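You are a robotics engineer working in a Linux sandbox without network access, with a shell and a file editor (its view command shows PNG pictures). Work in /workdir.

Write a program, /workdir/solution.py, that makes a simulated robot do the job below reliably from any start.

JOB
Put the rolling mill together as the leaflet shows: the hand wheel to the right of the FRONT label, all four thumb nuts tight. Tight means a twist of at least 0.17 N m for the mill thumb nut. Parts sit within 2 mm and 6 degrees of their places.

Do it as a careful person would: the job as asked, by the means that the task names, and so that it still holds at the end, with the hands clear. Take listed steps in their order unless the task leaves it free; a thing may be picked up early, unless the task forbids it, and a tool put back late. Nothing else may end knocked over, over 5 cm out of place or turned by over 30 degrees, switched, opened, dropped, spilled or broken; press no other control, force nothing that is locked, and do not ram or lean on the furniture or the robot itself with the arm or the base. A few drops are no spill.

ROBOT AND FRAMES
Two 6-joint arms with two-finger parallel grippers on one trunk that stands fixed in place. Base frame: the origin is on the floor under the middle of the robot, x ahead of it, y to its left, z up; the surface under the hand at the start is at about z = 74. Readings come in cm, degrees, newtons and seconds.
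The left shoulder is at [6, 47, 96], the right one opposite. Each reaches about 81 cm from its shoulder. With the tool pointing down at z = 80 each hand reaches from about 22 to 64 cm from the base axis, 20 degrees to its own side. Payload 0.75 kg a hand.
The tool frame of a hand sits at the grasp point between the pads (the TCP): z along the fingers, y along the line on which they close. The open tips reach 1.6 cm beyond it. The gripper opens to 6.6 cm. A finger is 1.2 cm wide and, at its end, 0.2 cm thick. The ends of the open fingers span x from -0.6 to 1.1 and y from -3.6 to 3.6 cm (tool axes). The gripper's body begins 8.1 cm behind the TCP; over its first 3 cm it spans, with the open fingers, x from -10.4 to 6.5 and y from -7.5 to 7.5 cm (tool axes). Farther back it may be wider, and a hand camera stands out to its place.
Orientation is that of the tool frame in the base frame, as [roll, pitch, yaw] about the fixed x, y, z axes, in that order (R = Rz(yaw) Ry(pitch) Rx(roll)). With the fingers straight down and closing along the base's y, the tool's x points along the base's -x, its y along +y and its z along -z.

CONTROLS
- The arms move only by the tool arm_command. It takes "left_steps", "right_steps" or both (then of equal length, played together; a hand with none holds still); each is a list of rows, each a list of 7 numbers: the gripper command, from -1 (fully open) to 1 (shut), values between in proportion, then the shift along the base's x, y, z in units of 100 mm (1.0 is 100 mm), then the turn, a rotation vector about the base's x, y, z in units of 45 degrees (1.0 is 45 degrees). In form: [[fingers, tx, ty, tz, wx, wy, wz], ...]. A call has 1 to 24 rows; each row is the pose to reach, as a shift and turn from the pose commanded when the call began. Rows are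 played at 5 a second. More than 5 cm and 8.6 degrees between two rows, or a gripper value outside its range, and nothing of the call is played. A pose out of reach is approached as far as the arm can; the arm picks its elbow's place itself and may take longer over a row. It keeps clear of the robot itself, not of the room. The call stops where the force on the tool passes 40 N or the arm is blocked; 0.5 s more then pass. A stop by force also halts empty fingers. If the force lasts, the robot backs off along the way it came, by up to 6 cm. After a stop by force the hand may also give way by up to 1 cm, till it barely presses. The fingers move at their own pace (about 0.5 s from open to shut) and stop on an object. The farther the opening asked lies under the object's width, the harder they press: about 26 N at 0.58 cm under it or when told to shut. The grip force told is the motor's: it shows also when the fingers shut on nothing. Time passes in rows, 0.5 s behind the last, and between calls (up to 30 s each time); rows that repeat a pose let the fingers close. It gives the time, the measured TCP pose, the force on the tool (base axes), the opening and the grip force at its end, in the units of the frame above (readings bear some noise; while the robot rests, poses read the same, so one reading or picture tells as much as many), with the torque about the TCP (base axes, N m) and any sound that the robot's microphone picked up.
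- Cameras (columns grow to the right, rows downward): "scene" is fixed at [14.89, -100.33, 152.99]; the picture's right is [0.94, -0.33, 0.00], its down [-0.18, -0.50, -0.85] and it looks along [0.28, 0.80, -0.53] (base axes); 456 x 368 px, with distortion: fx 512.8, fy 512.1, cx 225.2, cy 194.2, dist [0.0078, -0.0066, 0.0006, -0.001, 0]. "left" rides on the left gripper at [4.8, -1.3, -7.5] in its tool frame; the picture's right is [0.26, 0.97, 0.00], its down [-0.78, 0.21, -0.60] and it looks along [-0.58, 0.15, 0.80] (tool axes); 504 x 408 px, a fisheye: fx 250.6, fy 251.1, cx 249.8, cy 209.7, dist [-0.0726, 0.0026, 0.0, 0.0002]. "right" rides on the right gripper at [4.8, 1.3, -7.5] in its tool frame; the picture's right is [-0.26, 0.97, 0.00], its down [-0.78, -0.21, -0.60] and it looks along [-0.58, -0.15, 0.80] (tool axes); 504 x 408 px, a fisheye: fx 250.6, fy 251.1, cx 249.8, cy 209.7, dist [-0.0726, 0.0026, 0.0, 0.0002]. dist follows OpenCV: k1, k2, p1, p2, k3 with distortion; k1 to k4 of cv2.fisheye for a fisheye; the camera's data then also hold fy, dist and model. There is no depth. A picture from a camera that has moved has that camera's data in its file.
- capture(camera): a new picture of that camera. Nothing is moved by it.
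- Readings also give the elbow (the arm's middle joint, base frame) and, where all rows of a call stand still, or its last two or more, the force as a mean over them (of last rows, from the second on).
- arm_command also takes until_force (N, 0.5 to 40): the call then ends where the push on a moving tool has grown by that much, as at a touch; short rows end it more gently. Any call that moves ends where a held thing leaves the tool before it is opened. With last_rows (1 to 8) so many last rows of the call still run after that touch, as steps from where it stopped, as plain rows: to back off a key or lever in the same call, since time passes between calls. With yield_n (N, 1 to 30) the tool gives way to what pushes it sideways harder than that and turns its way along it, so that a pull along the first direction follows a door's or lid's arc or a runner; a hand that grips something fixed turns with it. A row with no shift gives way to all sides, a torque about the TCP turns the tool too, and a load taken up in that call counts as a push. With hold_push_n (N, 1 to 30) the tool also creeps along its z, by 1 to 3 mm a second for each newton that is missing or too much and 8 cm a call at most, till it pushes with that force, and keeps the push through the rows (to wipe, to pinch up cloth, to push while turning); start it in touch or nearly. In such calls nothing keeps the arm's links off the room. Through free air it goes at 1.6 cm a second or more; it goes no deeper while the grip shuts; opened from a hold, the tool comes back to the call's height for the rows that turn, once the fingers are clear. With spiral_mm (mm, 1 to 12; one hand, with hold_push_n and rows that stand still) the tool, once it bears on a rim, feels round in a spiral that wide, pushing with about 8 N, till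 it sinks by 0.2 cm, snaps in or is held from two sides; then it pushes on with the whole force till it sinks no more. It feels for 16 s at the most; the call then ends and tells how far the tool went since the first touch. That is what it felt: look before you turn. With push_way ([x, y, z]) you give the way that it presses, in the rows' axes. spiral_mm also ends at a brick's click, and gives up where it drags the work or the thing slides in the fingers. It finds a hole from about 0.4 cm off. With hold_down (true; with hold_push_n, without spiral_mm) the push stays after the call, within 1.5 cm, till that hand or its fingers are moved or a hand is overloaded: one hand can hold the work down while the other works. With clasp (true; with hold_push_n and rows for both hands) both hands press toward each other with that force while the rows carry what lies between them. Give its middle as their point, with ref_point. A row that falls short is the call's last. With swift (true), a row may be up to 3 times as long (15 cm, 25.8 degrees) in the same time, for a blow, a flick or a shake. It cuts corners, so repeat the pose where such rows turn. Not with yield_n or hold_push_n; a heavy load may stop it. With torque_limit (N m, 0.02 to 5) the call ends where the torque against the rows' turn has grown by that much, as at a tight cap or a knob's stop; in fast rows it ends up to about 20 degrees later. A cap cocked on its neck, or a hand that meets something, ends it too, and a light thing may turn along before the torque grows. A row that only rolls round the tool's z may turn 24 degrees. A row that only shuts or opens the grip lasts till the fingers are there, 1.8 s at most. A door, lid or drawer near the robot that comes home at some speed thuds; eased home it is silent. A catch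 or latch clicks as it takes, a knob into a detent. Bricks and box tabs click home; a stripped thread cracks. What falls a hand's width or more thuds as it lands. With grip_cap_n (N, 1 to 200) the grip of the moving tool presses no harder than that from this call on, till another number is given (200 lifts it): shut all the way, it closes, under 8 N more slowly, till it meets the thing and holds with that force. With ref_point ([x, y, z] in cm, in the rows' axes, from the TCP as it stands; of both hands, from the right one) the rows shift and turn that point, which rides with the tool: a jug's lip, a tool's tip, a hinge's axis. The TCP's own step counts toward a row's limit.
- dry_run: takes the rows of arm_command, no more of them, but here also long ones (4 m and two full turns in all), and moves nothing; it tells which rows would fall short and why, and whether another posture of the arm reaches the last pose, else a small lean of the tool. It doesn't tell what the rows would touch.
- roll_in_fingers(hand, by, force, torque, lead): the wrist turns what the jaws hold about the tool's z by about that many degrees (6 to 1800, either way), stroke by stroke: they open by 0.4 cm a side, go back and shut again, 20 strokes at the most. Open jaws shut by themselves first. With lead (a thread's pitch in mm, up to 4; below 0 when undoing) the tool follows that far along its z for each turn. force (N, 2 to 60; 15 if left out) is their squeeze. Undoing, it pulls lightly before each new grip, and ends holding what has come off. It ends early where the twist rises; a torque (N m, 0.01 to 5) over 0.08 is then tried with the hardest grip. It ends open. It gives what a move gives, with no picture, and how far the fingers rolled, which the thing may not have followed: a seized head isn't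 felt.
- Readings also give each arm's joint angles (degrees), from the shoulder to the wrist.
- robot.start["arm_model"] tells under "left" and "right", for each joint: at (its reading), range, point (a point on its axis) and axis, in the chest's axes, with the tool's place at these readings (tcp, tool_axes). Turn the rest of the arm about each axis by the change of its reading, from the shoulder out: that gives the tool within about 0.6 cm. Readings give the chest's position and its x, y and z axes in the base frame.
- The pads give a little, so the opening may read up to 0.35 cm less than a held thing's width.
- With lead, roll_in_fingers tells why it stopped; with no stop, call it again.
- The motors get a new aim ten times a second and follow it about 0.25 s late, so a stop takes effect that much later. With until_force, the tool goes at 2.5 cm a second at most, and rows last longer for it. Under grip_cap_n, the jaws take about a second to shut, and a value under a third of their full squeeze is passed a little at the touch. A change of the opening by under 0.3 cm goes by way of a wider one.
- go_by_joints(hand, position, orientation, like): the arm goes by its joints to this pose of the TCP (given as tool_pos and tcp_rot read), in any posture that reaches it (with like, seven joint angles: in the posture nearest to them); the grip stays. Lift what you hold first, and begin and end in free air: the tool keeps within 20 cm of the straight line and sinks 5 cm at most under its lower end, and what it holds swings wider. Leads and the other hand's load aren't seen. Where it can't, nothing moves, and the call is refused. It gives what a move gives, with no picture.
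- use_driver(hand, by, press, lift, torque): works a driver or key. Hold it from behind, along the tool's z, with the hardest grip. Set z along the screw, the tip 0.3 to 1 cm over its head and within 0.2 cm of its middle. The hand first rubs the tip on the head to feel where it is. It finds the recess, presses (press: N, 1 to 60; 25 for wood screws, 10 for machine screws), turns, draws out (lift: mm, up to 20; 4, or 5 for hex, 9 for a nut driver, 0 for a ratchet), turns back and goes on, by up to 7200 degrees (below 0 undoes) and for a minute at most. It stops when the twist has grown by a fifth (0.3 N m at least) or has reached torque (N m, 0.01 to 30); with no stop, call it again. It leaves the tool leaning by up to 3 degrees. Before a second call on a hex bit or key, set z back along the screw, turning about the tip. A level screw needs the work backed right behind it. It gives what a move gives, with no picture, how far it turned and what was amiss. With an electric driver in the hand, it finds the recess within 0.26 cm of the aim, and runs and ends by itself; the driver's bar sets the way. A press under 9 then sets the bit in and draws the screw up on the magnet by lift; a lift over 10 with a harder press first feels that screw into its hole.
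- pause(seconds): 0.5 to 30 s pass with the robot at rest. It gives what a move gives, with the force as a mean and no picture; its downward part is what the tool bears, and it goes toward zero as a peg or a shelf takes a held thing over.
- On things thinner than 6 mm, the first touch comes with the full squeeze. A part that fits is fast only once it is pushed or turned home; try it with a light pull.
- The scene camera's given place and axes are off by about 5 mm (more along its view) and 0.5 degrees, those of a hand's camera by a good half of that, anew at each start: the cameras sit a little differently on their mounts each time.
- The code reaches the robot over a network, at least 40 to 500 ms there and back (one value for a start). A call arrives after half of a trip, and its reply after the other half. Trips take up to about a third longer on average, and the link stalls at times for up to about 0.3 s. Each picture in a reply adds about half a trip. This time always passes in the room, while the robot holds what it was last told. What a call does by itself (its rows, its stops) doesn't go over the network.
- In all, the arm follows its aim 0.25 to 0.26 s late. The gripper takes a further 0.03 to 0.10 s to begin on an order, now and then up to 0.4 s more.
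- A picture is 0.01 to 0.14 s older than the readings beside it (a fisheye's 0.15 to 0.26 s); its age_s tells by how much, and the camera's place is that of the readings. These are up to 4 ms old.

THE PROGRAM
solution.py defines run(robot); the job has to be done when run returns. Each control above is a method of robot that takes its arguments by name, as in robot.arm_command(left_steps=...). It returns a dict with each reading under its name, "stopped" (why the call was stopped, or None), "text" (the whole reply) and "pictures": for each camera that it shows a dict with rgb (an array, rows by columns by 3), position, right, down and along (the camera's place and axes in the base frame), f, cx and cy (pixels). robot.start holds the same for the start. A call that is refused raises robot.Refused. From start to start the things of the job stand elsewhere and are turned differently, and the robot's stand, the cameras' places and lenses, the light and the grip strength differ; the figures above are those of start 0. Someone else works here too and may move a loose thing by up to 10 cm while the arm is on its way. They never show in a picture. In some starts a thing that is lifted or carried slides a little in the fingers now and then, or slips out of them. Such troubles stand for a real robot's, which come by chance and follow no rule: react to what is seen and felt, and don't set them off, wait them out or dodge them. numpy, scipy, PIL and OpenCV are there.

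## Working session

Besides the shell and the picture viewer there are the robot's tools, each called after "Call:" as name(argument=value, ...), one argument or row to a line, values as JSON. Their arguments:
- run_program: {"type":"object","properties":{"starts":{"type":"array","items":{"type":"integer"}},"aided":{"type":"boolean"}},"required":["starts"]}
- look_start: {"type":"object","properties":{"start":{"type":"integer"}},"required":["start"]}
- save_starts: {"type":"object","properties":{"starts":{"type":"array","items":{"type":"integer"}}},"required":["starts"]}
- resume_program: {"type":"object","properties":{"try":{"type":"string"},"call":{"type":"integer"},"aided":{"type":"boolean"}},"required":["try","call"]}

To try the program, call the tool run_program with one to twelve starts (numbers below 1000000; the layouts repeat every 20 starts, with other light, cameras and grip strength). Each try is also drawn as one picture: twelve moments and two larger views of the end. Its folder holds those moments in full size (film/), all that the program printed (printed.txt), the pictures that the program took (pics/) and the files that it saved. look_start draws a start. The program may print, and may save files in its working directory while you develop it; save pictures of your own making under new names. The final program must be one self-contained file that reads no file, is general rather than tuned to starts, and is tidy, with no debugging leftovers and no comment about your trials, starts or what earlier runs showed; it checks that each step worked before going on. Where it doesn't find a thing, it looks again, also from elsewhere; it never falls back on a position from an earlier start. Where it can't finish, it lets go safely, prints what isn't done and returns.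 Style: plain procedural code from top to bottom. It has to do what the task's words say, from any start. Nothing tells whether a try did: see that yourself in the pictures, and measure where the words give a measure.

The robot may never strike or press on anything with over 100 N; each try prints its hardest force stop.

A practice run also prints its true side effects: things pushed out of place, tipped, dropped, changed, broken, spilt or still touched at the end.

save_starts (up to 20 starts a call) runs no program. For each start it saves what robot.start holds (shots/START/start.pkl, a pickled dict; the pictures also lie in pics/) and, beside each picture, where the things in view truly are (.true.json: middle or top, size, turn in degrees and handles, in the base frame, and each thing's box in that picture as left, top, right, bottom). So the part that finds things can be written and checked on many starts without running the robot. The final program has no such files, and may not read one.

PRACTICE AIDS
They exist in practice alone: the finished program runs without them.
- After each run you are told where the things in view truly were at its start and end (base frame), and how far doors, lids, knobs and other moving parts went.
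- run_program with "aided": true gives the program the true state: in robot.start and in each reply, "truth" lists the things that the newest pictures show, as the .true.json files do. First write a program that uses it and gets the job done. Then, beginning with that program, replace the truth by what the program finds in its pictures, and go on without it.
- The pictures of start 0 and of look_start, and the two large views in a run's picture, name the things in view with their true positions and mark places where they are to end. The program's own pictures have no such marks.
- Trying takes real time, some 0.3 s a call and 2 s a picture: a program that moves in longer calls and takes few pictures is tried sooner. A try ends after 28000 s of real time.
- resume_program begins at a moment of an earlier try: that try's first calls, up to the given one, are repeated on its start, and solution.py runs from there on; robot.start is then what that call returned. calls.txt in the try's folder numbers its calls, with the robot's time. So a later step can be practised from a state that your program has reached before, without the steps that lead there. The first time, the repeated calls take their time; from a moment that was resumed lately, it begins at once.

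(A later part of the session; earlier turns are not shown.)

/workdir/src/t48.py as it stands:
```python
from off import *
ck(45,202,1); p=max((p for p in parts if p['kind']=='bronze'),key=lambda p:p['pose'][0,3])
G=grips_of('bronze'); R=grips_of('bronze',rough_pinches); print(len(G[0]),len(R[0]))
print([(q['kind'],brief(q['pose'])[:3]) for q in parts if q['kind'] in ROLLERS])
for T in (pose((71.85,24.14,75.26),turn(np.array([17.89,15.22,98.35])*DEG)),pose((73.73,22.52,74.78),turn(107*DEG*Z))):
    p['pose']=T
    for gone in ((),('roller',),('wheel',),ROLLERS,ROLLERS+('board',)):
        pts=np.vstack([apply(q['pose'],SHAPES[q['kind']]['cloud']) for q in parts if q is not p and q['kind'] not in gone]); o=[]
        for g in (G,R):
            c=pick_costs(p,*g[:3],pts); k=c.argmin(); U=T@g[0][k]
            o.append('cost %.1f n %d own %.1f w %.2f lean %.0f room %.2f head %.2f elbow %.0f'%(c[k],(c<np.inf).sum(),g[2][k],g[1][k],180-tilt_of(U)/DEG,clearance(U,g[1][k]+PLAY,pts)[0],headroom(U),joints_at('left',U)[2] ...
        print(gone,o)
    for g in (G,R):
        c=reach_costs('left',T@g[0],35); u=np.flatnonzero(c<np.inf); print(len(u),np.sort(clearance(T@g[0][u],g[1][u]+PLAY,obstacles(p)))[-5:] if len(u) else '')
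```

```bash
cd /workdir/src; cat pa_steps.py
```

```text
# ---------------------------------------------------------------- picking up and setting down

WEIGHTS = {'wheel': 5.0, 'roller': 3.7, 'yoke': 4.7, 'double': 1.3, 'cap': 0.8, 'bronze': 0.6, 'nut': 0.2, 'gear': 0.9,
           'handle': 1.1}


def level_slack(T, across, height, tilt, spin):
    """The covariance, in a part's own axes, of errors that are given in the room's axes."""
    R = np.kron(np.eye(2), T[:3, :3])
    return R.T @ slack_of((across, across, height), (tilt, tilt, spin)) @ R


def backed_off(T, distance):
    """A tool pose moved up along the faces of its fingers."""
    return pose(distance * unit(Z - T[2, 1] * T[:3, 1])) @ T


def held_pose(part):
    return tool(part['hand']) @ part['held']


def lose(part, why):
    """Gives a part up for lost, so that it will be looked for."""
    if part['hand']:
        part['pose'] = held_pose(part)
        arms[part['hand']].update(load=None, force=0 * Z)
    state['last seen'][part['kind']] = part['pose']
    forget(part)
    raise Trouble(f'the {part["kind"]} {why}')


def see_held(part, view, radius):
    """Finds how a part sits in the fingers. Tells how well it is seen."""
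    guess = held_pose(part)
    tips = inv(part['held']) @ pose(TIPS)
    carry = np.kron(np.eye(2), tips[:3, :3])
    carry[:3, 3:] = np.cross(tips[:3, 3], tips[:3, :3].T).T
    slack = carry @ slack_of((0.05 + 0.3 * radius, 0.08, 0.05 + 0.2 * radius), (1.5, 2 + 6 * radius, 2 + 3 * radius)) @ carry.T
    found = locate(view, part['kind'], guess, slack, radius, neighbours(guess[:3, 3], part))
    note('  held %.2f' % found['score'], brief(inv(tips) @ inv(guess) @ found['pose'] @ tips), gap_of(part['hand']))  # dev
    part.update(pose=found['pose'], held=inv(tool(part['hand'])) @ found['pose'])
    return found['score']


def reach_for(hand, T, width):
    set_gap(hand, width + PLAY)
    slide(hand, backed_off(T, 0.25))
    settle(hand, T, TIPS, 0.1, 0.13)


def see_lying(part, view):
    """Corrects the pose of a loose part by a near view, and makes sure that it lies on the side that it seemed to."""
    kind, spot = part['kind'], part['pose'][:3, 3]
    found = locate(view, kind, part['pose'], level_slack(part['pose'], 0.5, 0.15, 2, 5), 1.0, neighbours(spot, part))
    note('  pick %.2f' % found['score'], brief(found['pose']), brief(inv(part['pose']) @ found['pose']))  # dev
    if found['score'] < 0.22:
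        lose(part, 'is not where it was')
    if kind in FALLS and found['score'] < 0.6:
        score, T = identify([view], kind, spot, part)
        if score > max(found['score'] + 0.1, 0.45):
            part['pose'] = grounded(kind, T)
            raise Trouble(f'the {kind} does not lie as it seemed to')
    part.update(pose=found['pose'], taken=found['pose'])


def pick(part, hand, grip, width):
    park(OTHER[hand])
    arms[hand]['gap'] = OPEN
    travel(hand, backed_off(part['pose'] @ grip, 4.5))
    see_lying(part, look(hand))
    reach_for(hand, part['pose'] @ grip, width)
    set_gap(hand, 0)
    if not 0.55 * width < gap_of(hand) < width + 0.7:
        note('  gap', gap_of(hand), width)  # dev
        set_gap(hand, width + PLAY)
        lose(part, 'was missed')
    part.update(hand=hand, width=width, held=inv(tool(hand)) @ part['pose'])
    part['held'][1, 3] = inv(grip)[1, 3]
    arms[hand].update(load=part, force=WEIGHTS[part['kind']] * Z)
    slide(hand, raised(tool(hand), 3))
    before, leeway = held_pose(part), 0.04 * max(state['tries'] - 1, 0)
    if see_held(part, look(hand), 0.5) < 0.2 - leeway or (before - part['pose'])[2, 3] > 0.25 + leeway:
        raise Trouble(f'the {part["kind"]} sits badly in the fingers')


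def let_go(part, play, distance):
    hand = part['hand']
    part['hand'] = None
    arms[hand].update(load=None, force=0 * Z)
    set_gap(hand, gap_of(hand) + play)
    slide(hand, backed_off(tool(hand), distance))


def set_down(part, T):
    """Sets a held part down at T. If something is in the way there, that spot stays barred."""
    hand = part['hand']
    state['barred'].append(T[:2, 3])
    travel(hand, raised(T, 1.6) @ inv(part['held']))
    slide(hand, raised(T, 0.6) @ inv(part['held']))
    if (held_pose(part) - T)[2, 3] > 1.6 and T is not part['taken']:
        raise Trouble(f'the {part["kind"]} cannot be set down there')
    state['barred'].pop()
    for height in (-0.1, -0.45):
        if (held_pose(part) - T)[2, 3] > 0.25:
            slide(hand, raised(T, height) @ inv(part['held']), 0.6, free=False)
    righted = turn_onto(T[:3, 2], Z) if tilt_of(T) < RIGHTING.get(part['kind'], 0) * DEG + 0.01 else np.eye(3)
    part['pose'] = T if T is part['taken'] else lying(part['kind'], held_pose(part)[:3, 3], righted @ T[:3, :3])
    note('  down', brief(inv(T) @ held_pose(part)))  # dev
    let_go(part, PLAY, 4.5)


def put_back(part):
    """Sets a held part down on the bench: where it was taken if the hand has room there, else on free ground."""
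    hand, points, part['pose'] = part['hand'], obstacles(), part['taken']
    rests = [(part['taken'], -REGRIP_COST if part['taken'][2, 3] < BOARD + 3.6 else np.inf)]
    if is_small(part):
        rests += rests_for(part, lyings(part), state['work'])
    tools = np.array([T @ inv(part['held']) for T, _ in rests])
    costs = reach_costs(hand, tools, 35) + [cost for _, cost in rests]
    roomy = (k for k in np.argsort(costs) if costs[k] < np.inf and clearance(tools[k], gap_of(hand) + PLAY, points)[0] > 0.3)
    set_down(part, rests[next(roomy, 0)][0])


# ---------------------------------------------------------------- putting parts into the mill

def move_mill(T):
    state['work'] = T
    for part in parts:
        if part['seat'] is not None:
            part['pose'] = T @ part['seat']


def shape_mill():
    """Makes one shape of all that is built so far."""
    built = [part for part in parts if part['seat'] is not None]
    SHAPES['mill'] = {'edges': np.vstack([moved(part['seat'], SHAPES[part['kind']]['edges']) for part in built
                                          if part['kind'] not in BLOCKS + ROLLERS]),
                      'faces': [f for part in built for f in faces_in(part['seat'], SHAPES[part['kind']]['faces'])],
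                      'corners': SHAPES['frame']['corners']}


def see_mill(view, radius=0.0):
    """Corrects the pose of the mill by a view."""
    shape_mill()
    others = [part for part in neighbours(state['work'][:3, 3]) if part['seat'] is None]
    found = locate(view, 'mill', state['work'], slack_of(0.3 + radius / 2, (0.4, 0.4, 1 + 3 * radius)), radius, others)
    note('  mill %.2f %d' % (found['score'], found['count']), brief(inv(state['work']) @ found['pose']))  # dev
    if found['score'] < (0.22 if found['count'] > 150 else 0.15):
        raise Trouble('the mill is not where it was')
    move_mill(found['pose'])


def spot_mill(views):
    """The score and the pose of the mill in views, which may have been shifted and turned."""
    shape_mill()
    level = pose((*state['work'][:2, 3], BOARD), turn(Z * heading(state['work'][:, 0])))
    camera = camera_of(views[0])
    for span in (0, 4, 12):
        tries = [match(views[0], SHAPES['mill'], inv(camera) @ level @ pose((x, y, 0), turn(Z * yaw * DEG)), 3)
                 for x, y in itertools.product(range(-span, span + 1, 4), repeat=2) for yaw in range(-42, 43, 7)]
        tries = [locate(views[0], 'mill', raised(camera @ seen, BOARD - (camera @ seen)[2, 3]), slack_of(1.0, (1, 1, 5)), 1.5)
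                 for _, seen in sorted(tries, key=lambda t: -t[0])[:3 + span]]
        score, T = refine_over(views, 'mill', max(tries, key=lambda t: t['score'])['pose'], slack_of(0.3, 1), ())
        note('spot mill', span, round(score, 2), brief(T))  # dev
        if score > 0.28:
            break
    return score, T


def find_mill():
    top = state['work'][:3, 3] + (9 + state['troubles'] % 3) * Z
    views = [look_at(top, 9)]
    score, T = spot_mill(views + [look_at(top, 8, views)])
    if score < 0.2:
        raise Trouble('the mill was not found')
    move_mill(T)


def off_seat(part, seat):
    """How far a held part is from its seat, in the mill's axes."""
    return (inv(state['work']) @ held_pose(part) - seat)[:3, 3]


def over_seat(part, seat, height):
    """The tool pose that holds a part at a height over its seat."""
    return state['work'] @ raised(seat, height) @ inv(part['held'])


def foot_of(part, seat):
    """The point of a held part that goes in first, in the tool frame."""
    return apply(part['held'], seat[2, :3] * (SHAPES[part['kind']]['corners'] @ seat[2, :3]).min())


def check_hold(part, seat, height):
    """Makes sure that the hand has room at the seat and reaches a height over it, as the part now sits in the fingers."""
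    hand, tools = part['hand'], np.array([over_seat(part, seat, 0), over_seat(part, seat, height)])
    note('  room %.2f' % clearance(tools[0], gap_of(hand), obstacles())[0])  # dev
    if clearance(tools[0], gap_of(hand), obstacles())[0] < -0.15 or not within_limits(joints_at(hand, tools), -3.5).all():
        raise Trouble(f'the {part["kind"]} has shifted in the fingers')


def line_up(part, seat, height):
    """Brings a held part to a height over its seat, by sight."""
    hand = part['hand']
    for tries in range(4):
        view = look(hand)
        see_held(part, view, 0.0 if tries else 0.4)
        see_mill(view, 0.0 if tries else 0.6)
        note('  line', off_seat(part, seat), turn_of((inv(state['work']) @ held_pose(part) @ inv(seat))[:3, :3]) / DEG)  # dev
        check_hold(part, seat, height)
        if np.all(abs(off_seat(part, seat) - (height + 0.45) * Z) < (0.3, 0.3, 0.45)):
            break
        slide(hand, over_seat(part, seat, height + 0.45))
    lower(part, seat, height)
    settle(hand, over_seat(part, seat, height), foot_of(part, seat), 0.035, 0.17)
    note('  line', off_seat(part, seat))  # dev


def lower(part, seat, height):
    """Aims a held part at a height over its seat. Tells how far it stays above that."""
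    hand, T = part['hand'], over_seat(part, seat, height)
    q = joints_at(hand, T)
    if abs(q[0] - joints(hand)[0]) < 0.25 * DEG:
        q[0] = joints(hand)[0]
    follow(hand, [trimmed(hand, q, T, foot_of(part, seat))[0]], 0.7, free=False)
    note('  lower %.2f' % height, off_seat(part, seat), state['reading'][hand + '_force'], gap_of(hand))  # dev
    return off_seat(part, seat)[2] - height


def feel(part, seat, radius):
    """Rubs a held part round in a widening spiral, by the wrist, so that it finds its way in."""
    hand, q, foot = part['hand'], joints(part['hand']), foot_of(part, seat)
    middle, aims = over_seat(part, seat, off_seat(part, seat)[2]), []
    pivot, wiggle = pose(apply(middle, foot)), (5.5 if part['kind'] == 'handle' else 1.5) * DEG
    for share in [*np.linspace(0, 1, 23), 0]:
        angle = 6 * np.pi * share
        sway = pose(radius * share ** 0.7 * turn(Z * angle)[0], turn(Z * wiggle * np.sin(1.4 * angle)))
        wrist = aim_for(hand, trimmed(hand, q, pivot @ sway @ inv(pivot) @ middle, foot)[0])
        aims.append(np.r_[arms[hand]['aim'][:3], wrist[3:]])
    play(hand, aims)
    note('  feel', off_seat(part, seat), state['reading'][hand + '_force'], gap_of(hand))  # dev


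def sink(part, seat, heights, radius):
    """Lowers a held part through heights, feeling for the way where it is held up. Tells whether it got there."""
    for height in heights:
        for more in (0, 0.2):
            if lower(part, seat, height - more) < 0.33 + more:
                break
            feel(part, seat, radius + more)
            if off_seat(part, seat)[2] - height < 0.25:
                break
        else:
            return False
    return True


def press_home(part, seat):
    """Presses a held part onto its seat. Tells whether it is seen to be there."""
    if lower(part, seat, -0.3) > 0.42:
        feel(part, seat, 0.2)
    view = look(part['hand'])
    see_held(part, view, 0.0)
    see_mill(view)
    note('  home', off_seat(part, seat))  # dev
    return np.all(abs(off_seat(part, seat)) < ((0.3, 0.3, 0.25) if part['kind'] == 'nut' else (0.3, 0.5, 0.4)))


def insert(part, seat, gates):
    """Puts a held part on its seat. gates are the heights over it at which it may catch."""
    hand = part['hand']
    travel(hand, over_seat(part, seat, gates[0] + 1.6))
    for radius in (0.2, 0.3) * 2:
        for gate, next_gate in zip(gates, gates[1:] + (-0.2,)):
            if gate == gates[0] or part['kind'] in ROLLERS:
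                line_up(part, seat, gate + 0.3)
            count = int((gate - next_gate - 0.8) / 1.5 + 1.8)
            if not sink(part, seat, np.linspace(gate - 0.5, next_gate + 0.35, count), radius):
                break
        else:
            if press_home(part, seat):
                part.update(seat=seat, pose=state['work'] @ seat)
                let_go(part, LET_GO, max(gates[0], 3))
                return
        note('RETRY')  # dev
        slide(hand, over_seat(part, seat, gates[0] + 0.9), 1.2, free=False)
        regain_aim(hand)
    raise Trouble(f'the {part["kind"]} does not go in')


def sits_on(kind, T, seat):
    """Whether a part at T is on a seat. A nut may be screwed down from there, and teeth have to stand so that they mesh."""
    actual = inv(state['work']) @ T
    shift, angles = (actual - seat)[:3, 3], turn_of((actual @ inv(seat))[:3, :3]) / DEG
    return (np.all(abs(shift + np.clip(-shift[2], 0, THREAD if kind == 'nut' else 0.3) * Z) < 0.35)
            and np.all(abs(angles) < (13, 13, 4.5 if kind in ('gear', 'handle') else 13)))


def note_seat(part, seat):
    """Takes a part for built in, as it is seen to sit on a seat."""
    actual = inv(state['work']) @ part['pose']
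    shift = np.clip((actual - seat)[:3, 3], (-0.07, -0.07, -THREAD * (part['kind'] == 'nut')), (0.07, 0.07, 0))
    part['seat'] = pose(seat[:3, 3] + shift, turn(turn_of((actual @ inv(seat))[:3, :3]) * Z) @ seat[:3, :3])
    move_mill(state['work'])


def check_seated(part, hand, seat, gates):
    """Looks whether a part sits on its seat and not higher up."""
    set_gap(hand, OPEN if part['kind'] not in ROLLERS else 4.5)
    view = look(hand)
    see_mill(view, 0.4)
    heights = (0, *gates, -THREAD / 2, -THREAD) if part['kind'] == 'nut' else (0, *gates)
    tries = [(locate(view, part['kind'], state['work'] @ raised(seat, height), slack_of(0.15, 3), 0,
                     neighbours(part['pose'][:3, 3], part)), height) for height in heights]
    found = max(tries, key=lambda t: t[0]['score'] - 0.05 * (t[1] > 0))[0]
    note('  SEATED', part['kind'], '%.2f %d' % (found['score'], found['count']), (inv(state['work']) @ found['pose'] - seat)[:3, 3], np.array([t[0]['score'] for t in tries]), true_of(part))  # dev
    if found['score'] < 0.24:
        lose(part, 'is not seen on its seat')
    part['pose'] = found['pose']
    if not sits_on(part['kind'], part['pose'], seat):
        lose(part, 'does not sit right')
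    note_seat(part, seat)


def seated_at(kind, seat):
    return next((part for part in parts if part['kind'] == kind and part['seat'] is not None
                 and length((part['seat'] - seat)[:3, 3]) < 1), None)


def loose(kind, seat):
    """The loose part of a kind that lies nearest to a seat."""
    if missing(kind):
        raise Trouble(f'a {kind} was not found')
    return min((part for part in parts if part['kind'] == kind and part['seat'] is None),
               key=lambda part: length((part['pose'] - state['work'] @ seat)[:3, 3]))


def clear_ground(ground, mill, spared=None):
    """Sets aside the small parts that lie on some ground or too near the mill's next place. Tells whether there were any."""
    state['lane'] = ground
    in_the_way = [part for part in parts if is_small(part) and part is not spared
                  and (cKDTree(ground).query(footprint(part['kind'], part['pose']))[0].min() < 1.1
                       or mill is not state['work'] and hemmed_in(part, mill))]
    for part in in_the_way:
        seats = next(seats for kind, seats, _ in STEPS if kind == part['kind'])
        hand, grip, width, goal, _ = plan(part, seats, mill, aside=True)
        pick(part, hand, grip, width)
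        set_down(part, goal)
    state['lane'] = ground[:0]
    return bool(in_the_way)


def mount(kind, seats, gates):
    if seated_at(kind, seats[0]):
        return
    part = loose(kind, seats[0])
    for seat in seats:
        if sits_on(kind, part['pose'], seat):
            return note_seat(part, seat)
    for _ in range(7):
        hand, grip, width, goal, seat = plan(part, seats, state['work'])
        if seat is not None:
            pick(part, hand, grip, width)
            insert(part, seat, gates)
            return check_seated(part, hand, seat, gates)
        if not clear_ground(footprint(kind, goal), state['work'], part):
            pick(part, hand, grip, width)
            set_down(part, goal)
    raise Trouble(f'the {kind} cannot be brought to the mill')


def mesh(kind, seats, gates):
    """Mounts the handle. If that has failed before, the gears are looked at first, as they may have turned."""
    for _, gear_seats, gear_gates in STEPS[-3:-1]:
        mount('gear', gear_seats, gear_gates)
        if state['tries']:
            gear = seated_at('gear', gear_seats[0])
            check_seated(gear, look_at(gear['pose'][:3, 3], 3)['hand'], gear_seats[0], gear_gates)
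    mount(kind, seats, gates)


# ---------------------------------------------------------------- tightening the nuts

NUT_POINT = np.array([0.35, 0.0, 1.48])
# Twists in N m: that which tells that a nut is down, that with which it is tightened, and the least that it must bear.
SNUG, FIRM, TIGHT = 0.12, 0.28, 0.19


def rolled(hand, nut, roll):
    """The upright tool pose with the fingertips round a nut, well clear of the yoke, and the last joint at a roll."""
    x, y, z = nut['seat'][:3, 3]
    T = state['work'] @ pose((x, y, max(z - 0.1, 12.22)), turn(np.pi * Y))
    ahead = (roll - joints_at(hand, T)[5] + np.pi) % (2 * np.pi) - np.pi
    return T @ spun(Z * SIDE[hand] * ahead) @ pose(-NUT_POINT)


def roll_to(hand, nut, roll, pace, **options):
    """Rolls the fingers round a nut, while the rest of the wrist keeps them centred on it."""
    q, start, aims = joints(hand), arms[hand]['aim'][5], []
    for angle in np.linspace(start, roll, int(abs(roll - start) / pace) + 2)[1:]:
        aims.append([*aim_for(hand, trimmed(hand, np.r_[q[:5], angle], rolled(hand, nut, angle), NUT_POINT)[0])[:5], angle])
    play(hand, aims, swift=pace > 8 * DEG, **options)


def twist(hand, nut, start, by, limit):
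    """Grips a nut at a roll and turns it on, both in degrees. Tells whether its twist rose to the limit."""
    first, last = SIDE[hand] * DEG * np.array([start, start + by])
    roll_to(hand, nut, first, 23.8 * DEG)
    back = apply(inv(rolled(hand, nut, joints(hand)[5])) @ tool(hand), NUT_POINT)[2] - 1.48  # dev
    settle(hand, rolled(hand, nut, first), NUT_POINT, 0.1, 0.17)
    set_gap(hand, 0)
    if not 1.9 < gap_of(hand) < 2.7:
        set_gap(hand, 3.6)
        raise Trouble('a nut was missed')
    roll_to(hand, nut, last, by / 13.9 * DEG, torque_limit=limit)
    note('  twist', limit, gap_of(hand), round(SIDE[hand] * joints(hand)[5] / DEG - start), '%.2f' % -back, apply(inv(state['work']) @ tool(hand), NUT_POINT) - (*nut['seat'][:2, 3], 12))  # dev
    met = 'torque' in (state['reading']['stopped'] or '')
    set_gap(hand, 3.6)
    nut['seat'] = raised(nut['seat'], -min(PITCH * by / 360, nut['seat'][2, 3] + THREAD - STUD_TOP))
    if not arms[hand]['sure']:
        regain_aim(hand)
        slide(hand, rolled(hand, nut, joints(hand)[5]), free=False)
    return met


def tighten(kind, seats, gates):
    mount(kind, seats, gates)
    nut = seated_at(kind, seats[0])
    hand = nearer_hand(nut['pose'][:3, 3])
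    park(OTHER[hand])
    travel(hand, raised(rolled(hand, nut, -165 * DEG * SIDE[hand]), 3))
    check_seated(nut, hand, seats[0], gates)
    set_gap(hand, 3.6)
    slide(hand, raised(rolled(hand, nut, -165 * DEG * SIDE[hand]), 0.2))
    for stroke in range(16):
        if twist(hand, nut, -165, 330, SNUG) and (twist(hand, nut, 7 * stroke - 160, 50, FIRM)
                                                  or twist(hand, nut, 7 * stroke - 150, 40, TIGHT)):
            break
    else:
        raise Trouble('a nut does not come tight')
    slide(hand, raised(tool(hand), 3))
    check_seated(nut, hand, seats[0], gates)
    if nut['seat'][2, 3] > STUD_TOP - THREAD / 2:
        raise Trouble('a nut is not down on the yoke')
```

```bash
cd /workdir/src; cat pb_run.py; cat p6_room.py; cat p2c_parts.py
```

```text
# ---------------------------------------------------------------- sliding the mill
# The hand slides the mill by a front post. It pushes in strokes, swinging about its fingertips with the elbow at
# rest, because the elbow's friction would add to the force that the robot reads and stop it.

SWINGS = (27, 22, 17, 12, 0)
LIFT = 0.4


def swung(grip, angle):
    """A grip on a post, or an array of them, swung about the fingertips to lean so many degrees more."""
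    R, result = turn(-angle * DEG * Y), grip.copy()
    result[..., :3, :3] = R @ grip[..., :3, :3]
    result[..., :3, 3] += (grip - result)[..., :3, :3] @ TIPS
    return result


def post_grip(goal, swings):
    """The hand, the grip on a post and the swing with which to slide the mill. An arm is stiffest along its reach."""
    grips, widths, _, _ = grips_of('frame')
    choices = []
    for hand, swing in itertools.product(SIDE, swings):
        costs = ((135 - tilt_of(grips) / DEG + swing / 2) / 10) ** 2 + 2 * (grips[:, 1, 3] * SIDE[hand] > 0) - 0.3 * swing
        for T, held in ((state['work'], grips), (goal, swung(grips, swing))):
            points = np.vstack([apply(part['pose'] if part['seat'] is None else T @ part['seat'], SHAPES[part['kind']]['cloud'])
                                for part in parts])
            room = np.minimum(*(clearance(T @ held @ pose(-back * Z), widths + PLAY, points) for back in (0, 4)))
            costs = costs + np.where(room > 0.3, 0, np.inf)
            costs = costs + np.maximum(*(reach_costs(hand, T @ held @ pose(-back * Z), 60) for back in (0, 5)))
        costs = costs - 20 * abs(unit((goal - state['work'])[:3, 3]) @ unit(goal[:3, 3] - SHOULDER[hand]))
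        choices.append((costs.min(), hand, grips[costs.argmin()], swing))
    cost, hand, grip, swing = min(choices, key=lambda choice: choice[0])
    note('post %.1f' % cost, hand, swing, brief(grip), round(180 - tilt_of(grip) / DEG), joints_at(hand, state['work'] @ grip) // DEG, joints_at(hand, goal @ swung(grip, swing)) // DEG)  # dev
    if cost == np.inf:
        raise Trouble('there is no way to grip the frame')
    return hand, grip, swing


def haul(hand, goal, grips):
    """Slides the held mill toward a goal with as much force as that takes, bearing some of its weight.

    The hand passes through the grips on the way, and stops at the last. Returns about where the mill then is."""
    def rest():
        return (apply(goal @ grips[0], TIPS) - apply(tool(hand), TIPS)) * [1, 1, 0]

    way, effort, k = unit(rest()), 8.0, 0
    for _ in range(40):
        before, elbow = rest(), joints(hand)[2]
        if before @ way < 0.6 or gap_of(hand) < 1.2 or 0 < k == len(grips) - 1:
            break
        course = unit(before - (before @ way - 5) * way)
        arms[hand]['force'] = effort * (course + LIFT * Z)
        choices = joints_at(hand, pose(0.2 * course - before) @ goal @ grips)
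        k = np.argmin(abs(choices[:, 2] - elbow))
        choices[1:, 2] = elbow
        if not follow(hand, [choices[k]], 0.5, free=False):
            break
        note('  shove', k, rest()[:2], '%.2f %.0f' % (apply(tool(hand), TIPS)[2] - 78.8, effort), state['reading'][hand + '_force'], gap_of(hand))  # dev
        spare = 35 - length(state['reading'][hand + '_force'])
        effort = np.clip(effort + min(2 * (1.3 - (before - rest()) @ way), 0.4 * spare), 4, 32)
    arms[hand]['force'], mill = 0 * Z, pose(-rest()) @ goal
    follow(hand, [joints_at(hand, mill @ grips[k])], 1.5, free=False)
    return mill


def shove(goal, swings):
    """Slides the mill over the board toward a goal."""
    hand, grip, swing = post_grip(goal, swings)
    park(OTHER[hand])
    arms[hand]['gap'] = OPEN
    travel(hand, state['work'] @ grip @ pose(-5 * Z))
    see_mill(look(hand), 1.0)
    set_gap(hand, 1.8 + PLAY)
    slide(hand, state['work'] @ grip)
    settle(hand, state['work'] @ grip, TIPS, 0.15, 0.3)
    set_gap(hand, 0)
    move_mill(haul(hand, goal, np.array([swung(grip, angle) for angle in np.arange(0, swing + 0.1, 0.25)])))
    set_gap(hand, 1.8 + PLAY)
    slide(hand, tool(hand) @ pose(-5 * Z), free=False)
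    regain_aim(hand)
    find_mill()
    note('SHOVED', brief(state['work']), brief(goal))  # dev


def bring_mill(goal, near_enough, swings):
    for _ in range(12):
        if length((state['work'] - goal)[:2, 3]) < near_enough:
            return
        clear_ground(lane_to(goal), goal)
        shove(goal, swings)
    raise Trouble('the mill did not slide far enough')


def fetch_mill():
    bring_mill(work_place(), 1.8, (0,))


def return_mill():
    bring_mill(state['home'], 2.0, SWINGS)


# ---------------------------------------------------------------- the job

def recover():
    """Brings both hands into free air, empty. Finds the mill again if they were at it, and looks for lost parts."""
    at_mill = bool(parts) and any(length((tool(hand) - state['work'])[:2, 3]) < 16 for hand in SIDE)
    state['astray'] = state['astray'] or at_mill
    state['lane'] = state['lane'][:0]
    for hand, arm in arms.items():
        if not arm['load'] and arm['gap'] < 2:
            set_gap(hand, gap_of(hand) + 1)
        if tool(hand)[2, 3] < BOARD + 17:
            slide(hand, raised(tool(hand), min(8, BOARD + 18 - tool(hand)[2, 3])), 1.5, free=False)
        lose_aim(hand)
        if arm['load']:
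            put_back(arm['load'])
    if state['astray']:
        find_mill()
        state['astray'] = False
    for kind in filter(missing, list(state['last seen'])):
        search_near(kind)
    search_bench()


def attempt(action, *arguments):
    """Tries a step until it has worked. Tells whether it did."""
    for tries in range(9):
        state['tries'] = tries
        try:
            if tries:
                recover()
            action(*arguments)
            return True
        except (Trouble, state['robot'].Refused) as trouble:
            state['troubles'] += 1
            note('TROUBLE', trouble)  # dev
            print(f'Trying again, because {trouble}.')
    return False


def begin(robot):
    state.update({'robot': robot, 'reading': robot.start, 'troubles': 0, 'astray': False,
                  'last seen': {}, 'lane': np.zeros((0, 2)), 'barred': []})
    for hand in SIDE:
        arms[hand] = {'error': np.zeros(9), 'lags': FIRST_LAGS, 'gap': OPEN, 'load': None, 'force': 0 * Z,
                      'tint': BOARD_TINT}
        lose_aim(hand)
        regain_aim(hand)


def run(robot):
    begin(robot)
    mounts = [(f'mounting a {step[0]}', mount, *step) for step in STEPS]
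    nuts = [('tightening a nut', tighten, *STEPS[k]) for k in (9, 12, 10, 11)]
    jobs = [('finding the parts', survey), ('drawing the frame near', fetch_mill), *mounts[:-3], *nuts, *mounts[-3:-1],
            ('mounting the handle', mesh, *STEPS[-1]), ('putting the mill back', return_mill)]
    for k, (_, *job) in enumerate(jobs):
        if k < FIRST[0]: continue  # dev
        if not attempt(*job):
            print('Not done: ' + ', '.join(name for name, *_ in jobs[k:]) + '.')
            note('GAVE UP', k)  # dev
            attempt(recover)
            break
        checkpoint(k)  # dev
    else:
        print('The mill is assembled.')
    for hand in SIDE:
        attempt(park, hand)


# ---------------------------------------------------------------- keeping clear of things

FINGER = [faces_of(solid).astype(np.float32) for solid in finger_solids(0)[::2]]
HOUSINGS = [box((-2.6, 2.6), (-7.5, 7.5), (-11, -7.6)), box((-3.6, 3.6), (-4, 4), (-22, -8.1)),
            box((-10.4, 0), (-3.2, 3.2), (-14.5, -9.3)), box((2, 6.8), (-3, 3), (-9.5, -7.7))]
HAND_CORNERS = np.vstack([blade[:4] for blade in finger_solids(3.5)[:2]] + HOUSINGS)


def nearest(points, faces):
    """Roughly the least distance from points to convex solids, negative inside."""
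    planes = np.vstack(faces).astype(np.float32)
    first = np.cumsum([0] + [len(f) for f in faces[:-1]])
    return np.maximum.reduceat(planes[:, :3] @ points.T.astype(np.float32) + planes[:, 3:], first).min(initial=9.0)


def obstacles(without=None):
    """Points on everything that stands on the bench."""
    standing = [part for part in parts if part is not without and not part['hand']]
    return np.vstack([np.zeros((0, 3))] + [apply(part['pose'], SHAPES[part['kind']]['cloud']) for part in standing])


def inside_board(points):
    """How far points lie inside the edge of the board, seen from above."""
    flat = apply(inv(state['home']), points)[..., :2]
    return np.minimum(flat - BOARD_SPAN[:, 0], BOARD_SPAN[:, 1] - flat).min(-1)


def floor_under(points):
    """The height of the robot's stand, the board or the table."""
    return np.where(points[..., 0] < STAND_FRONT, STAND, np.where(inside_board(points) > -0.6, BOARD, TABLE))


def headroom(tools):
    """How far the hand is above what is under it, for a tool pose or an array of them."""
    corners = HAND_CORNERS @ tools[..., :3, :3].swapaxes(-1, -2) + tools[..., None, :3, 3]
    return (corners[..., 2] - floor_under(corners)).min(-1)


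def clearance(tools, gaps, points):
    """Room between points and the fingers, body and camera of the hand, for a tool pose or an array of them."""
    tools, gaps = np.reshape(tools, (-1, 4, 4)).astype(np.float32), np.reshape(gaps, (-1, 1))
    away, room = length(points - tools[:, :3, 3].mean(0)), np.full(len(tools), 3.0)
    far, local = (tools[:, :3, :3].swapaxes(1, 2) @ (np.float32(chosen).T - tools[:, :3, 3:])
                  for chosen in (points[(away > 5) & (away < 24)][::2], points[away < 10]))
    for corners in np.float32(HOUSINGS):
        outside = abs(far - corners.mean(0)[:, None]) - np.ptp(corners, axis=0)[:, None] / 2
        room = np.minimum(room, outside.max(1).min(1, initial=3.0))
    local[:, 1] = abs(local[:, 1]) - gaps / 2
    near = np.nonzero((abs(local[:, 0]) < 5) & (abs(local[:, 1] - 1.3) < 3.6) & (abs(local[:, 2] + 3) < 7))
    distances = np.full(local[:, 0].shape, 3.0, np.float32)
    distances[near] = np.minimum(*((f[:, :3] @ local[near[0], :, near[1]].T + f[:, 3:]).max(0) for f in FINGER))
    return np.minimum(room, distances.min(1, initial=3.0))


def travel(hand, T):
    """Goes up, across as low as is clear, and down to the tool pose T."""
    start, points, load = tool(hand), obstacles(), arms[hand]['load']

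    def clear(q):
        S = tool_at(hand, q)
        if load and nearest(apply(inv(S @ load['held']), points), SHAPES[load['kind']]['faces']) < 2.0:
            return False
        return clearance(S, OPEN, points)[0] > 2.0 and S[2, 3] > BOARD + 5

    for level in range(81, 103, 3):
        a, b = (raised(S, max(0, level - S[2, 3])) for S in (start, T))
        across = rows_between(hand, joints_at(hand, a), joints_at(hand, b), 2.5)
        if all(clear(q) for q in across[:-1]):
            break
    up, down = (line_of(hand, S, E, 3.5) if abs(S - E).max() > 0.1 else [] for S, E in ((start, a), (b, T)))
    follow(hand, up + across[-1:] + down)


def park(hand):
    T = hanging(hand, SHOULDER[hand] + [25, 3 * SIDE[hand], 3])
    if length((tool(hand) - T)[:3, 3]) > 4:
        travel(hand, T)


CORNERS = ((1, -1), (1, 1), (-1, -1), (-1, 1))
STUDS = [(4.3 * i, 4.2 * j) for i, j in CORNERS]
POST_TOP, STUD_TOP, THREAD, PITCH = 10.5, 12.7, 0.62, 0.1
TABLE, BOARD, STAND, STAND_FRONT = 74.0, 74.8, 86.5, 18.0
BOARD_SPAN = np.array([(-19.3, 12.8), (-30.0, 30.0)])
CRADLES = [(8.7, 21.0, 3.1), (1.4, 21.0, 3.1)]


def frame_shape():
    edges = [plate(oblong((-6.25, 6.25), (-7.5, 7.5)), 0, 1.2, 0.25, GREEN, 0.6)]
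    solids = [box((-6.25, 6.25), (-7.5, 7.5), (0, 1.2))]
    for (i, j), stud in zip(CORNERS, STUDS):
        xs, ys = (1.4 * i, 5.3 * i), (3.3 * j, 5.1 * j)
        post = oblong(xs, ys)
        rising = uprights(post, 1.2, POST_TOP, 0.08, GREEN, 0.5)
        edges += [outline(np.vstack([post, post[:1]]), POST_TOP, 1, 0.08, GREEN, 0.3),
                  rising[(abs(rising[:, 0]) > 3) | (rising[:, 2] > 3.7)],
                  edge((-1.4, ys[i > 0], 3.3), (1.4, ys[i > 0], 3.3), Z, i * j * Y, 0.08, GREEN, 0.4),
                  barrel(*stud, POST_TOP, STUD_TOP, 0.28, STEEL), ring(*stud, STUD_TOP, 0.28, 1, 0.08, STEEL)]
        solids += [box(xs, ys, (0, POST_TOP)), drum(*stud, POST_TOP, STUD_TOP, 0.28)]
    return shape(edges, solids + [box((-1.4, 1.4), (3.3 * j, 5.1 * j), (0, 3.3)) for j in (-1, 1)])


def block_shape(paint, height, grooves):
    """A bearing block, grooved in its top (1), its bottom (-1) or both."""
    top, plan, groove = height / 2, letter_h(1.67, 1.235, 1.3, 0.95), 0.735
    edges = [uprights(plan, -top, top, 0.01, paint)]
    for facing in (1, -1):
        if facing in grooves:
            land = np.vstack([(groove, -1.235), plan[:6], (groove, 1.235), (groove, -1.235)])
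            a = np.linspace(0.2, np.pi - 0.2, 9)
            out = np.c_[np.cos(a), 0 * a, -facing * np.sin(a)]
            for s in (1, -1):
                edges += [outline(s * land, facing * top, facing, 0.01, paint),
                          samples(groove * out + [0, 1.235 * s, facing * top], np.cross(Y, out), s * Y, -out, 0.01, paint)]
        else:
            edges.append(outline(np.vstack([plan, plan[:1]]), facing * top, facing, 0.01, paint))
    solids = [box((-groove, groove), (-1.235, 1.235), [f * (top - groove * (f in grooves)) for f in (-1, 1)])]
    solids += [box((s * groove, s * 1.3), (-1.235, 1.235), (-top, top)) for s in (1, -1)]
    return shape(edges, solids + [box((1.3 * i, 1.67 * i), (0.95 * j, 1.235 * j), (-top, top)) for i, j in CORNERS])


def rod(T, low, high, radius, rounding, paint):
    """Edges and solid of a cylinder along the z axis of T."""
    edges = [barrel(0, 0, low, high, radius, paint), ring(0, 0, high, radius, 1, rounding, paint),
             ring(0, 0, low, radius, -1, rounding, paint)]
    return moved(T, np.vstack(edges)), apply(T, drum(0, 0, low, high, radius))


def roller_shape(with_wheel):
    steps = [(-6.8 if with_wheel else -5.8, 5.8, 0.7, 0.1, STEEL), (-2.88, 2.88, 1.5, 0.15, STEEL)]
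    steps += [(-7.56, -6.48, 2.8, 0.1, RED)] * with_wheel
    return shape(*zip(*[rod(spun(-90 * DEG * X), *step) for step in steps]))


def cog(teeth, low):
    """Edges and solids of a toothed disc."""
    root, tip = 0.15 * teeth - 0.3, 0.15 * teeth + 0.25
    tooth = [(root, -0.32, 0), (tip, -0.09, 0), (tip, 0.09, 0), (root, 0.32, 0)]
    rim = np.vstack([apply(spun(Z * 2 * np.pi * k / teeth), tooth)[:, :2] for k in range(teeth)])
    bars = [np.array([(*s * p, z) for p in rim[k:k + 4] for s in (1, -1) for z in (low, low + 0.8)])
            for k in range(0, 2 * teeth, 4)]
    return [plate(rim, low, low + 0.8, 0.02, IRON, 0.3)], [drum(0, 0, low, low + 0.8, root)] + bars


def gear_shape():
    edges, solids = cog(16, -1.0)
    edges += [ring(0, 0, 1.0, 1.0, 1, 0.04, ANY), barrel(0, 0, -0.2, 1.0, 1.0, ANY), ring(0, 0, -0.2, 1.0, 1, 0, ANY),
              ring(0, 0, 1.0, 0.41, 1, 0, ANY, bore=True)]
    return shape(edges, solids + [drum(0, 0, -0.2, 1.0, 1.0)])


def handle_shape():
    edges, solids = cog(12, -2.4)
    bar_edges, bar = rod(pose(1.56 * Z, turn(90 * DEG * Y)), -3.4, 3.4, 0.535, 0.2, RED)
    edges += [ring(0, 0, 2.4, 0.8, 1, 0.2, IRON), barrel(0, 0, -1.6, 2.4, 0.8, IRON), bar_edges]
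    return shape(edges, solids + [drum(0, 0, -1.6, 2.4, 0.8), bar])


def yoke_shape():
    edges = [plate(letter_h(5.4, 5.4, 1.49, 3.02), -1.35, -0.65, 0.01, GREEN, 0.4)]
    edges += [ring(*stud, -0.65, 0.355, 1, 0, ANY, bore=True) for stud in STUDS]
    solids = [box((-1.49, 1.49), (-5.4, 5.4), (-1.35, -0.65))]
    solids += [box((-5.4, 5.4), (3.02 * j, 5.4 * j), (-1.35, -0.65)) for j in (1, -1)]
    for y in (-4.2, 0, 4.2):
        edges += [ring(0, y, -0.44, 0.89, 1, 0.02, STEEL), barrel(0, y, -0.44, 1.28, 0.34, STEEL),
                  ring(0, y, 1.28, 0.34, 1, 0.12, STEEL)]
        solids += [drum(0, y, -0.65, -0.44, 0.89), drum(0, y, -0.44, 1.28, 0.34)]
    return shape(edges, solids)


def nut_shape():
    head_edges, head = rod(pose(), -0.2, 0.7, 1.2, 0.08, BRASS)
    edges = [head_edges, ring(0, 0, 0.7, 0.302, 1, 0, ANY, bore=True), ring(0, 0, -0.7, 0.75, -1, 0.03, BRASS)]
    return shape(edges, [head, drum(0, 0, -0.7, -0.2, 0.75)])


def board_shape():
    """The rests for the rollers and the yoke, which stand on the board around the frame's own place."""
    rests = [box((-1.8, 1.8), (3.7 * j, 4.8 * j), (-3.1, 0.2)) + cradle for cradle in CRADLES for j in (1, -1)]
    rests += [box((2.5, 8.5), (y - 0.8, y + 0.8), (0, 1.0)) for y in (-15.7, -24.2)]
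    return shape([plate(oblong(*BOARD_SPAN), TABLE - BOARD, 0, 0.02, ANY, 2.0)], rests)


SHAPES = {'board': board_shape(), 'frame': frame_shape(), 'bronze': block_shape(BRONZE, 1.56, (1,)),
          'wheel': roller_shape(True), 'double': block_shape(BRASS, 3.06, (1, -1)), 'roller': roller_shape(False),
          'cap': block_shape(BLUE, 2.35, (-1,)), 'yoke': yoke_shape(), 'nut': nut_shape(), 'gear': gear_shape(),
          'handle': handle_shape()}
```

```bash
cd /workdir/src; export OMP_NUM_THREADS=1 OPENBLAS_NUM_THREADS=1; cat ed.py; cat off.py; grep -n "TIPS =" p*.py; grep -n "def finger_solids" -A14 p*.py; python3 t48.py
```

```text
def sub(f,*pairs):
    s=open('/workdir/src/'+f+'.py').read()
    for a,b in zip(pairs[::2],pairs[1::2]):
        if isinstance(a,tuple): i=s.index(a[0]); j=s.index(a[1],i+1) if a[1] else len(s); s=s[:i]+b+s[j:]
        else:
            assert a in s,(f,a); s=s.replace(a,b)
    open('/workdir/src/'+f+'.py','w').write(s)
from t9 import *
import dev
dev.brief=brief; dev.BASE=[0]; dev.LOG=[]
def ck(run,st,name):
    a,s,p,n=pickle.load(open(glob.glob(f'/workdir/runs/{run:03d}_start{st}*/ck_{name}.pkl')[0],'rb')); arms.update(a); state.update(s); parts[:]=p; return n
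def numbered(run,st):
    L=load(run,str(st)+'*'); return {i+1:e for i,e in enumerate(L)}
def moves(run,st,base,a,b,h='left'):
    L=numbered(run,st)
    for n in range(a,b+1):
        e=L[n-base]; r=e['r']
        if e['kind']=='move': print(n,r['clock'],len(e['k'].get(h+'_steps',[])),r[h+'_tool_pos'],r[h+'_force'],r[h+'_wrist_torque'],r[h+'_finger_gap'],r[h+'_finger_force'],r[h+'_joint angles'][-1])
def aims_of(L):
    cmd={'left':None,'right':None}; out=[]
    for n,e in L.items():
        if e['kind']!='move': continue
        k,r=e['k'],e['r']
        if e['name']=='go_by_joints': cmd[k['hand']]=pose(k['position'],Rotation.from_euler('xyz',k['orientation'],True).as_matrix()); continue
        h='left' if 'left_steps' in k else 'right'
        if r['stopped'] or 'out of reach' in r['text']: cmd[h]=None
        if cmd[h] is None: continue
        row=np.array(k[h+'_steps'][-1]); cmd[h]=pose(cmd[h][:3,3]+10*row[1:4],turn(row[4:]*45*DEG)@cmd[h][:3,:3])
        state['reading']=r; out.append((n,h,joints_for(h,cmd[h]),joints(h),np.r_[r[h+'_force'],100*np.array(r[h+'_wrist_torque'])],r[h+'_finger_gap'],r[h+'_finger_force']))
    return out
p5_motion.py:7:TIPS = np.array([0.37, 0.0, 1.4])
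p3_fit.py:3:def finger_solids(gap, margin=0.0):
p3_fit.py-4-    """The two fingers as convex solids in the tool frame."""
p3_fit.py-5-    blade = [(0.87, 0, 1.5), (-0.12, 0, 1.5), (0.87, 0.21, 1.5), (-0.12, 0.21, 1.5), (-2.72, 0.73, -5.7),
p3_fit.py-6-             (-2.72, 2.65, -5.7), (1.95, 0.55, -3.9), (1.95, 2.55, -3.9), (-2.05, 2.55, -3.9), (2.0, 0.73, -5.7),
p3_fit.py-7-             (2.0, 2.65, -5.7)]
p3_fit.py-8-    heel = [(x, y, z) for x, z in ((1.8, -3.8), (2.65, -4.6), (2.8, -5.2), (2.6, -5.8), (2.0, -8.1), (-2.2, -8.1))
p3_fit.py-9-            for y in (0.15 - 0.1 * z, 2.67)]
p3_fit.py-10-    parts = [p + margin * np.sign(p - p.mean(0)) * [1, 0.5, 1] for p in (np.array(blade), np.array(heel))]
p3_fit.py-11-    return [(p + [0, gap / 2, 0]) * [1, s, 1] for p in parts for s in (1, -1)]
p3_fit.py-12-
p3_fit.py-13-
p3_fit.py-14-def faces_in(T, faces):
p3_fit.py-15-    return [f @ inv(T) for f in faces]
p3_fit.py-16-
p3_fit.py-17-
288 68248
[('wheel', array([59.52, 30.12, 77.73])), ('roller', array([66.75, 30.2 , 77.85]))]
() ['none', 'cost 9.8 n 10 own 7.7 w 4.00 lean 32 room 0.83 head 0.03 elbow 40']
('roller',) ['none', 'cost 6.1 n 30 own 4.9 w 3.71 lean 36 room 0.57 head 0.60 elbow 45']
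('wheel',) ['none', 'cost 9.1 n 12 own 7.5 w 3.91 lean 37 room 0.67 head 0.20 elbow 46']
('wheel', 'roller') ['none', 'cost 6.0 n 79 own 3.7 w 3.46 lean 35 room 0.61 head 0.01 elbow 41']
('wheel', 'roller', 'board') ['cost 4.2 n 4 own 1.0 w 3.00 lean 50 room 3.00 head 0.00 elbow 49', 'cost 5.1 n 242 own 3.0 w 3.15 lean 39 room 2.75 head 0.24 elbow 42']
4 [-2.39 -1.79 -0.84 -0.8 ]
242 [0.29 0.37 0.49 0.5  0.83]
() ['none', 'none']
('roller',) ['none', 'cost 11.9 n 1 own 6.1 w 3.28 lean 50 room -0.01 head 0.54 elbow 45']
('wheel',) ['none', 'none']
('wheel', 'roller') ['none', 'cost 9.6 n 9 own 5.1 w 3.70 lean 41 room 0.35 head 0.30 elbow 37']
('wheel', 'roller', 'board') ['none', 'cost 8.0 n 57 own 3.7 w 3.46 lean 50 room 3.00 head 0.16 elbow 44']
0 
57 [-0.57 -0.45 -0.4  -0.34 -0.28]
```

```bash
cd /workdir/src; export OMP_NUM_THREADS=1 OPENBLAS_NUM_THREADS=1; cat t16.py; cp p9_plan.py /tmp/p9_old.py; (timeout 500 python3 t16.py "[1,2,10,18]" > /tmp/t16_old.txt 2>&1); grep -c . /tmp/t16_old.txt; cut -c1-200 /tmp/t16_old.txt | grep -v "nut\|gear\|yoke\|handle\|wheel\|roller" | head -70
```

```text
# dry planning on true layouts
from t9 import *
import dev
dev.brief=brief; state.update({'last seen':{},'tries':0,'troubles':0})
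def guess_tilt(t,T):
    if t['kind'] in ROLLERS or t['tilt']<2: return T
    c=[k for k in CAL if k%20==s]
    if t['kind']=='yoke': return pose(T[:3,3]+.2*Z,[f[1] for f in CAL[c[0]]['found'] if f[0]=='yoke'][0][:3,:3]) if c else pose((*T[:2,3],77.2),T[:3,:3])
    if t['tilt']>60: return T@spun(X*np.pi/2)
    p=T[:3,3]-state['home'][:3,3]; up=[X,-X,Y,-Y][np.argmin(abs(np.r_[p[0]+19.3,p[0]-12.8,p[1]+30,p[1]-30]))]
    return pose(T[:3,3],turn(np.cross(up,Z)*t['tilt']*DEG)@T[:3,:3])
for s in eval(sys.argv[1]):
    N=[]; dev.note=(lambda *a:N.append(a)) if len(sys.argv)<3 else (lambda *a:(N.append(a),print(*a))); t0=time.time()
    for h in SIDE: arms[h]=dict(error=np.zeros(9))
    state['home']=pose(true_F(s)); parts[:]=[new_part('frame',state['home'],pose()),new_part('board',state['home'])]+[new_part(t['kind'],guess_tilt(t,true_pose(t))) for t in layout(s) if t['kind']!='frame']
    state['work']=state['home']; W=work_place(); out=[]
    def done(p,T,seat=None):
        out.append('%s%s%s(%s)'%(p['kind'][:2],N[-1][4][0].upper(),'' if seat is None else '!',N[-1][3][5:] if seat is None else N[-1][6].split()[2])); p['pose'],p['seat']=T,seat
    dev.search=lambda *a:0
    def fail(*a): raise Trouble()
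    dev.lose=fail
    dev.pick=dev.check_seated=lambda *a:0; dev.set_down=done; dev.insert=lambda p,seat,g:done(p,W@seat,seat)
    clear_ground(lane_to(W),W); out=[str(len(out))+'|']; move_mill(W)
    for st in STEPS[:16-4*(s==11)]:
        try: mount(*st)
        except Trouble: out.append('FAIL'); done(loose(st[0],st[1][0]),W@st[1][0],st[1][0])
    print(s,W[:2,3],' '.join(o for o in out if '!' not in o or int(o[5:-1])>25),round(time.time()-t0),flush=True)
13
Traceback (most recent call last):
  File "/workdir/src/t16.py", line 23, in <module>
    clear_ground(lane_to(W),W); out=[str(len(out))+'|']; move_mill(W)
    ~~~~~~~~~~~~^^^^^^^^^^^^^^
  File "/workdir/src/pa_steps.py", line 348, in clear_ground
    hand, grip, width, goal, _ = plan(part, seats, mill, aside=True)
                                 ~~~~^^^^^^^^^^^^^^^^^^^^^^^^^^^^^^^
  File "/workdir/src/p9_plan.py", line 192, in plan
    rests = rests_for(part, lyings(part), mill)
  File "/workdir/src/p9_plan.py", line 88, in rests_for
    room = cKDTree(np.vstack([state['lane'], *state['barred']])).query(spots[:, :2])[0] - radius
                                              ~~~~~^^^^^^^^^^
KeyError: 'barred'
```

```bash
cd /workdir/src; export OMP_NUM_THREADS=1 OPENBLAS_NUM_THREADS=1; sed -i "s/'troubles':0})/'troubles':0,'barred':[]})/" t16.py; (timeout 500 python3 t16.py "[1,2,10,18]" v > /tmp/t16_old.txt 2>&1); cut -c1-200 /tmp/t16_old.txt | grep -v "plan \(nut\|gear\|yoke\|handle\|wheel\|roller\)" | grep -v " seat " | head -70
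```

```text
plan bronze [  35.2   -3.4   75.6   -0.    -0.  -168. ] cost 6.0 left [ 37.56  24.5   75.58   0.     0.   150.  ] lean 0 0 2.45 4
plan double [ 33.     6.9   75.9  -21.33  -0.93 173.73] cost 5.7 left [ 45.06  27.5   76.33   0.     0.   150.  ] lean 4 10 2.45 6
plan cap [ 37.5  14.8  76.    0.    0.  -55. ] cost 5.8 left [ 39.06  38.    75.17   0.     0.   -30.  ] lean 0 0 2.45 4
plan double [ 70.    18.2   75.2   74.14 -61.11 -61.11] cost 15.9 left [40.56 23.   76.33  0.    0.   90.  ] lean 41 49 3.7150607738159738 15
1 [40. 10.] 7| doL(15.9) yoR!(30) geR(6.8) haR!(30) 43
plan cap [49.5 -0.9 76.   0.   0.  16. ] cost 10.8 right [ 48.56  -2.    75.97   0.     0.   -30.  ] lean 30 30 3.0 6
plan bronze [ 72.9   22.9   75.3  -15.15  18.38 -77.96] cost 20.4 left [  57.56   49.     74.78   -0.     -0.   -150.  ] lean 35 56 3.9411233967525927 13
2 [45. 15.] 4| brL(20.4) yoR!(55) geR(6.8) geR(6.9) haR(6.8) 22
plan double [ 31.5   15.3   75.2   64.79 -75.86 -75.86] cost 10.3 left [43.56 29.   76.33  0.    0.    0.  ] lean 40 50 3.0 19
10 [40. 10.] 4| yoR!(30) geR(7.5) haR!(30) 21
plan cap [  38.7   12.1   76.    -0.    -0.  -138. ] cost 5.4 left [40.06 21.5  75.97  0.    0.    0.  ] lean 15 15 2.45 6
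plan bronze [ 28.   -2.4  74.8   0.    0.  118. ] cost 12.1 left [ 40.06  42.5   74.78   0.     0.   180.  ] lean 6 6 2.534744488731702 22
plan double [ 45.5   36.1   75.2   26.05 112.84 112.84] cost 10.6 left [44.56 38.   75.53  0.    0.    0.  ] lean 45 45 3.0 5
18 [38.  8.] 4| brL(12.1) doL(10.6) yoR(19.5) geR!(30) 22
```

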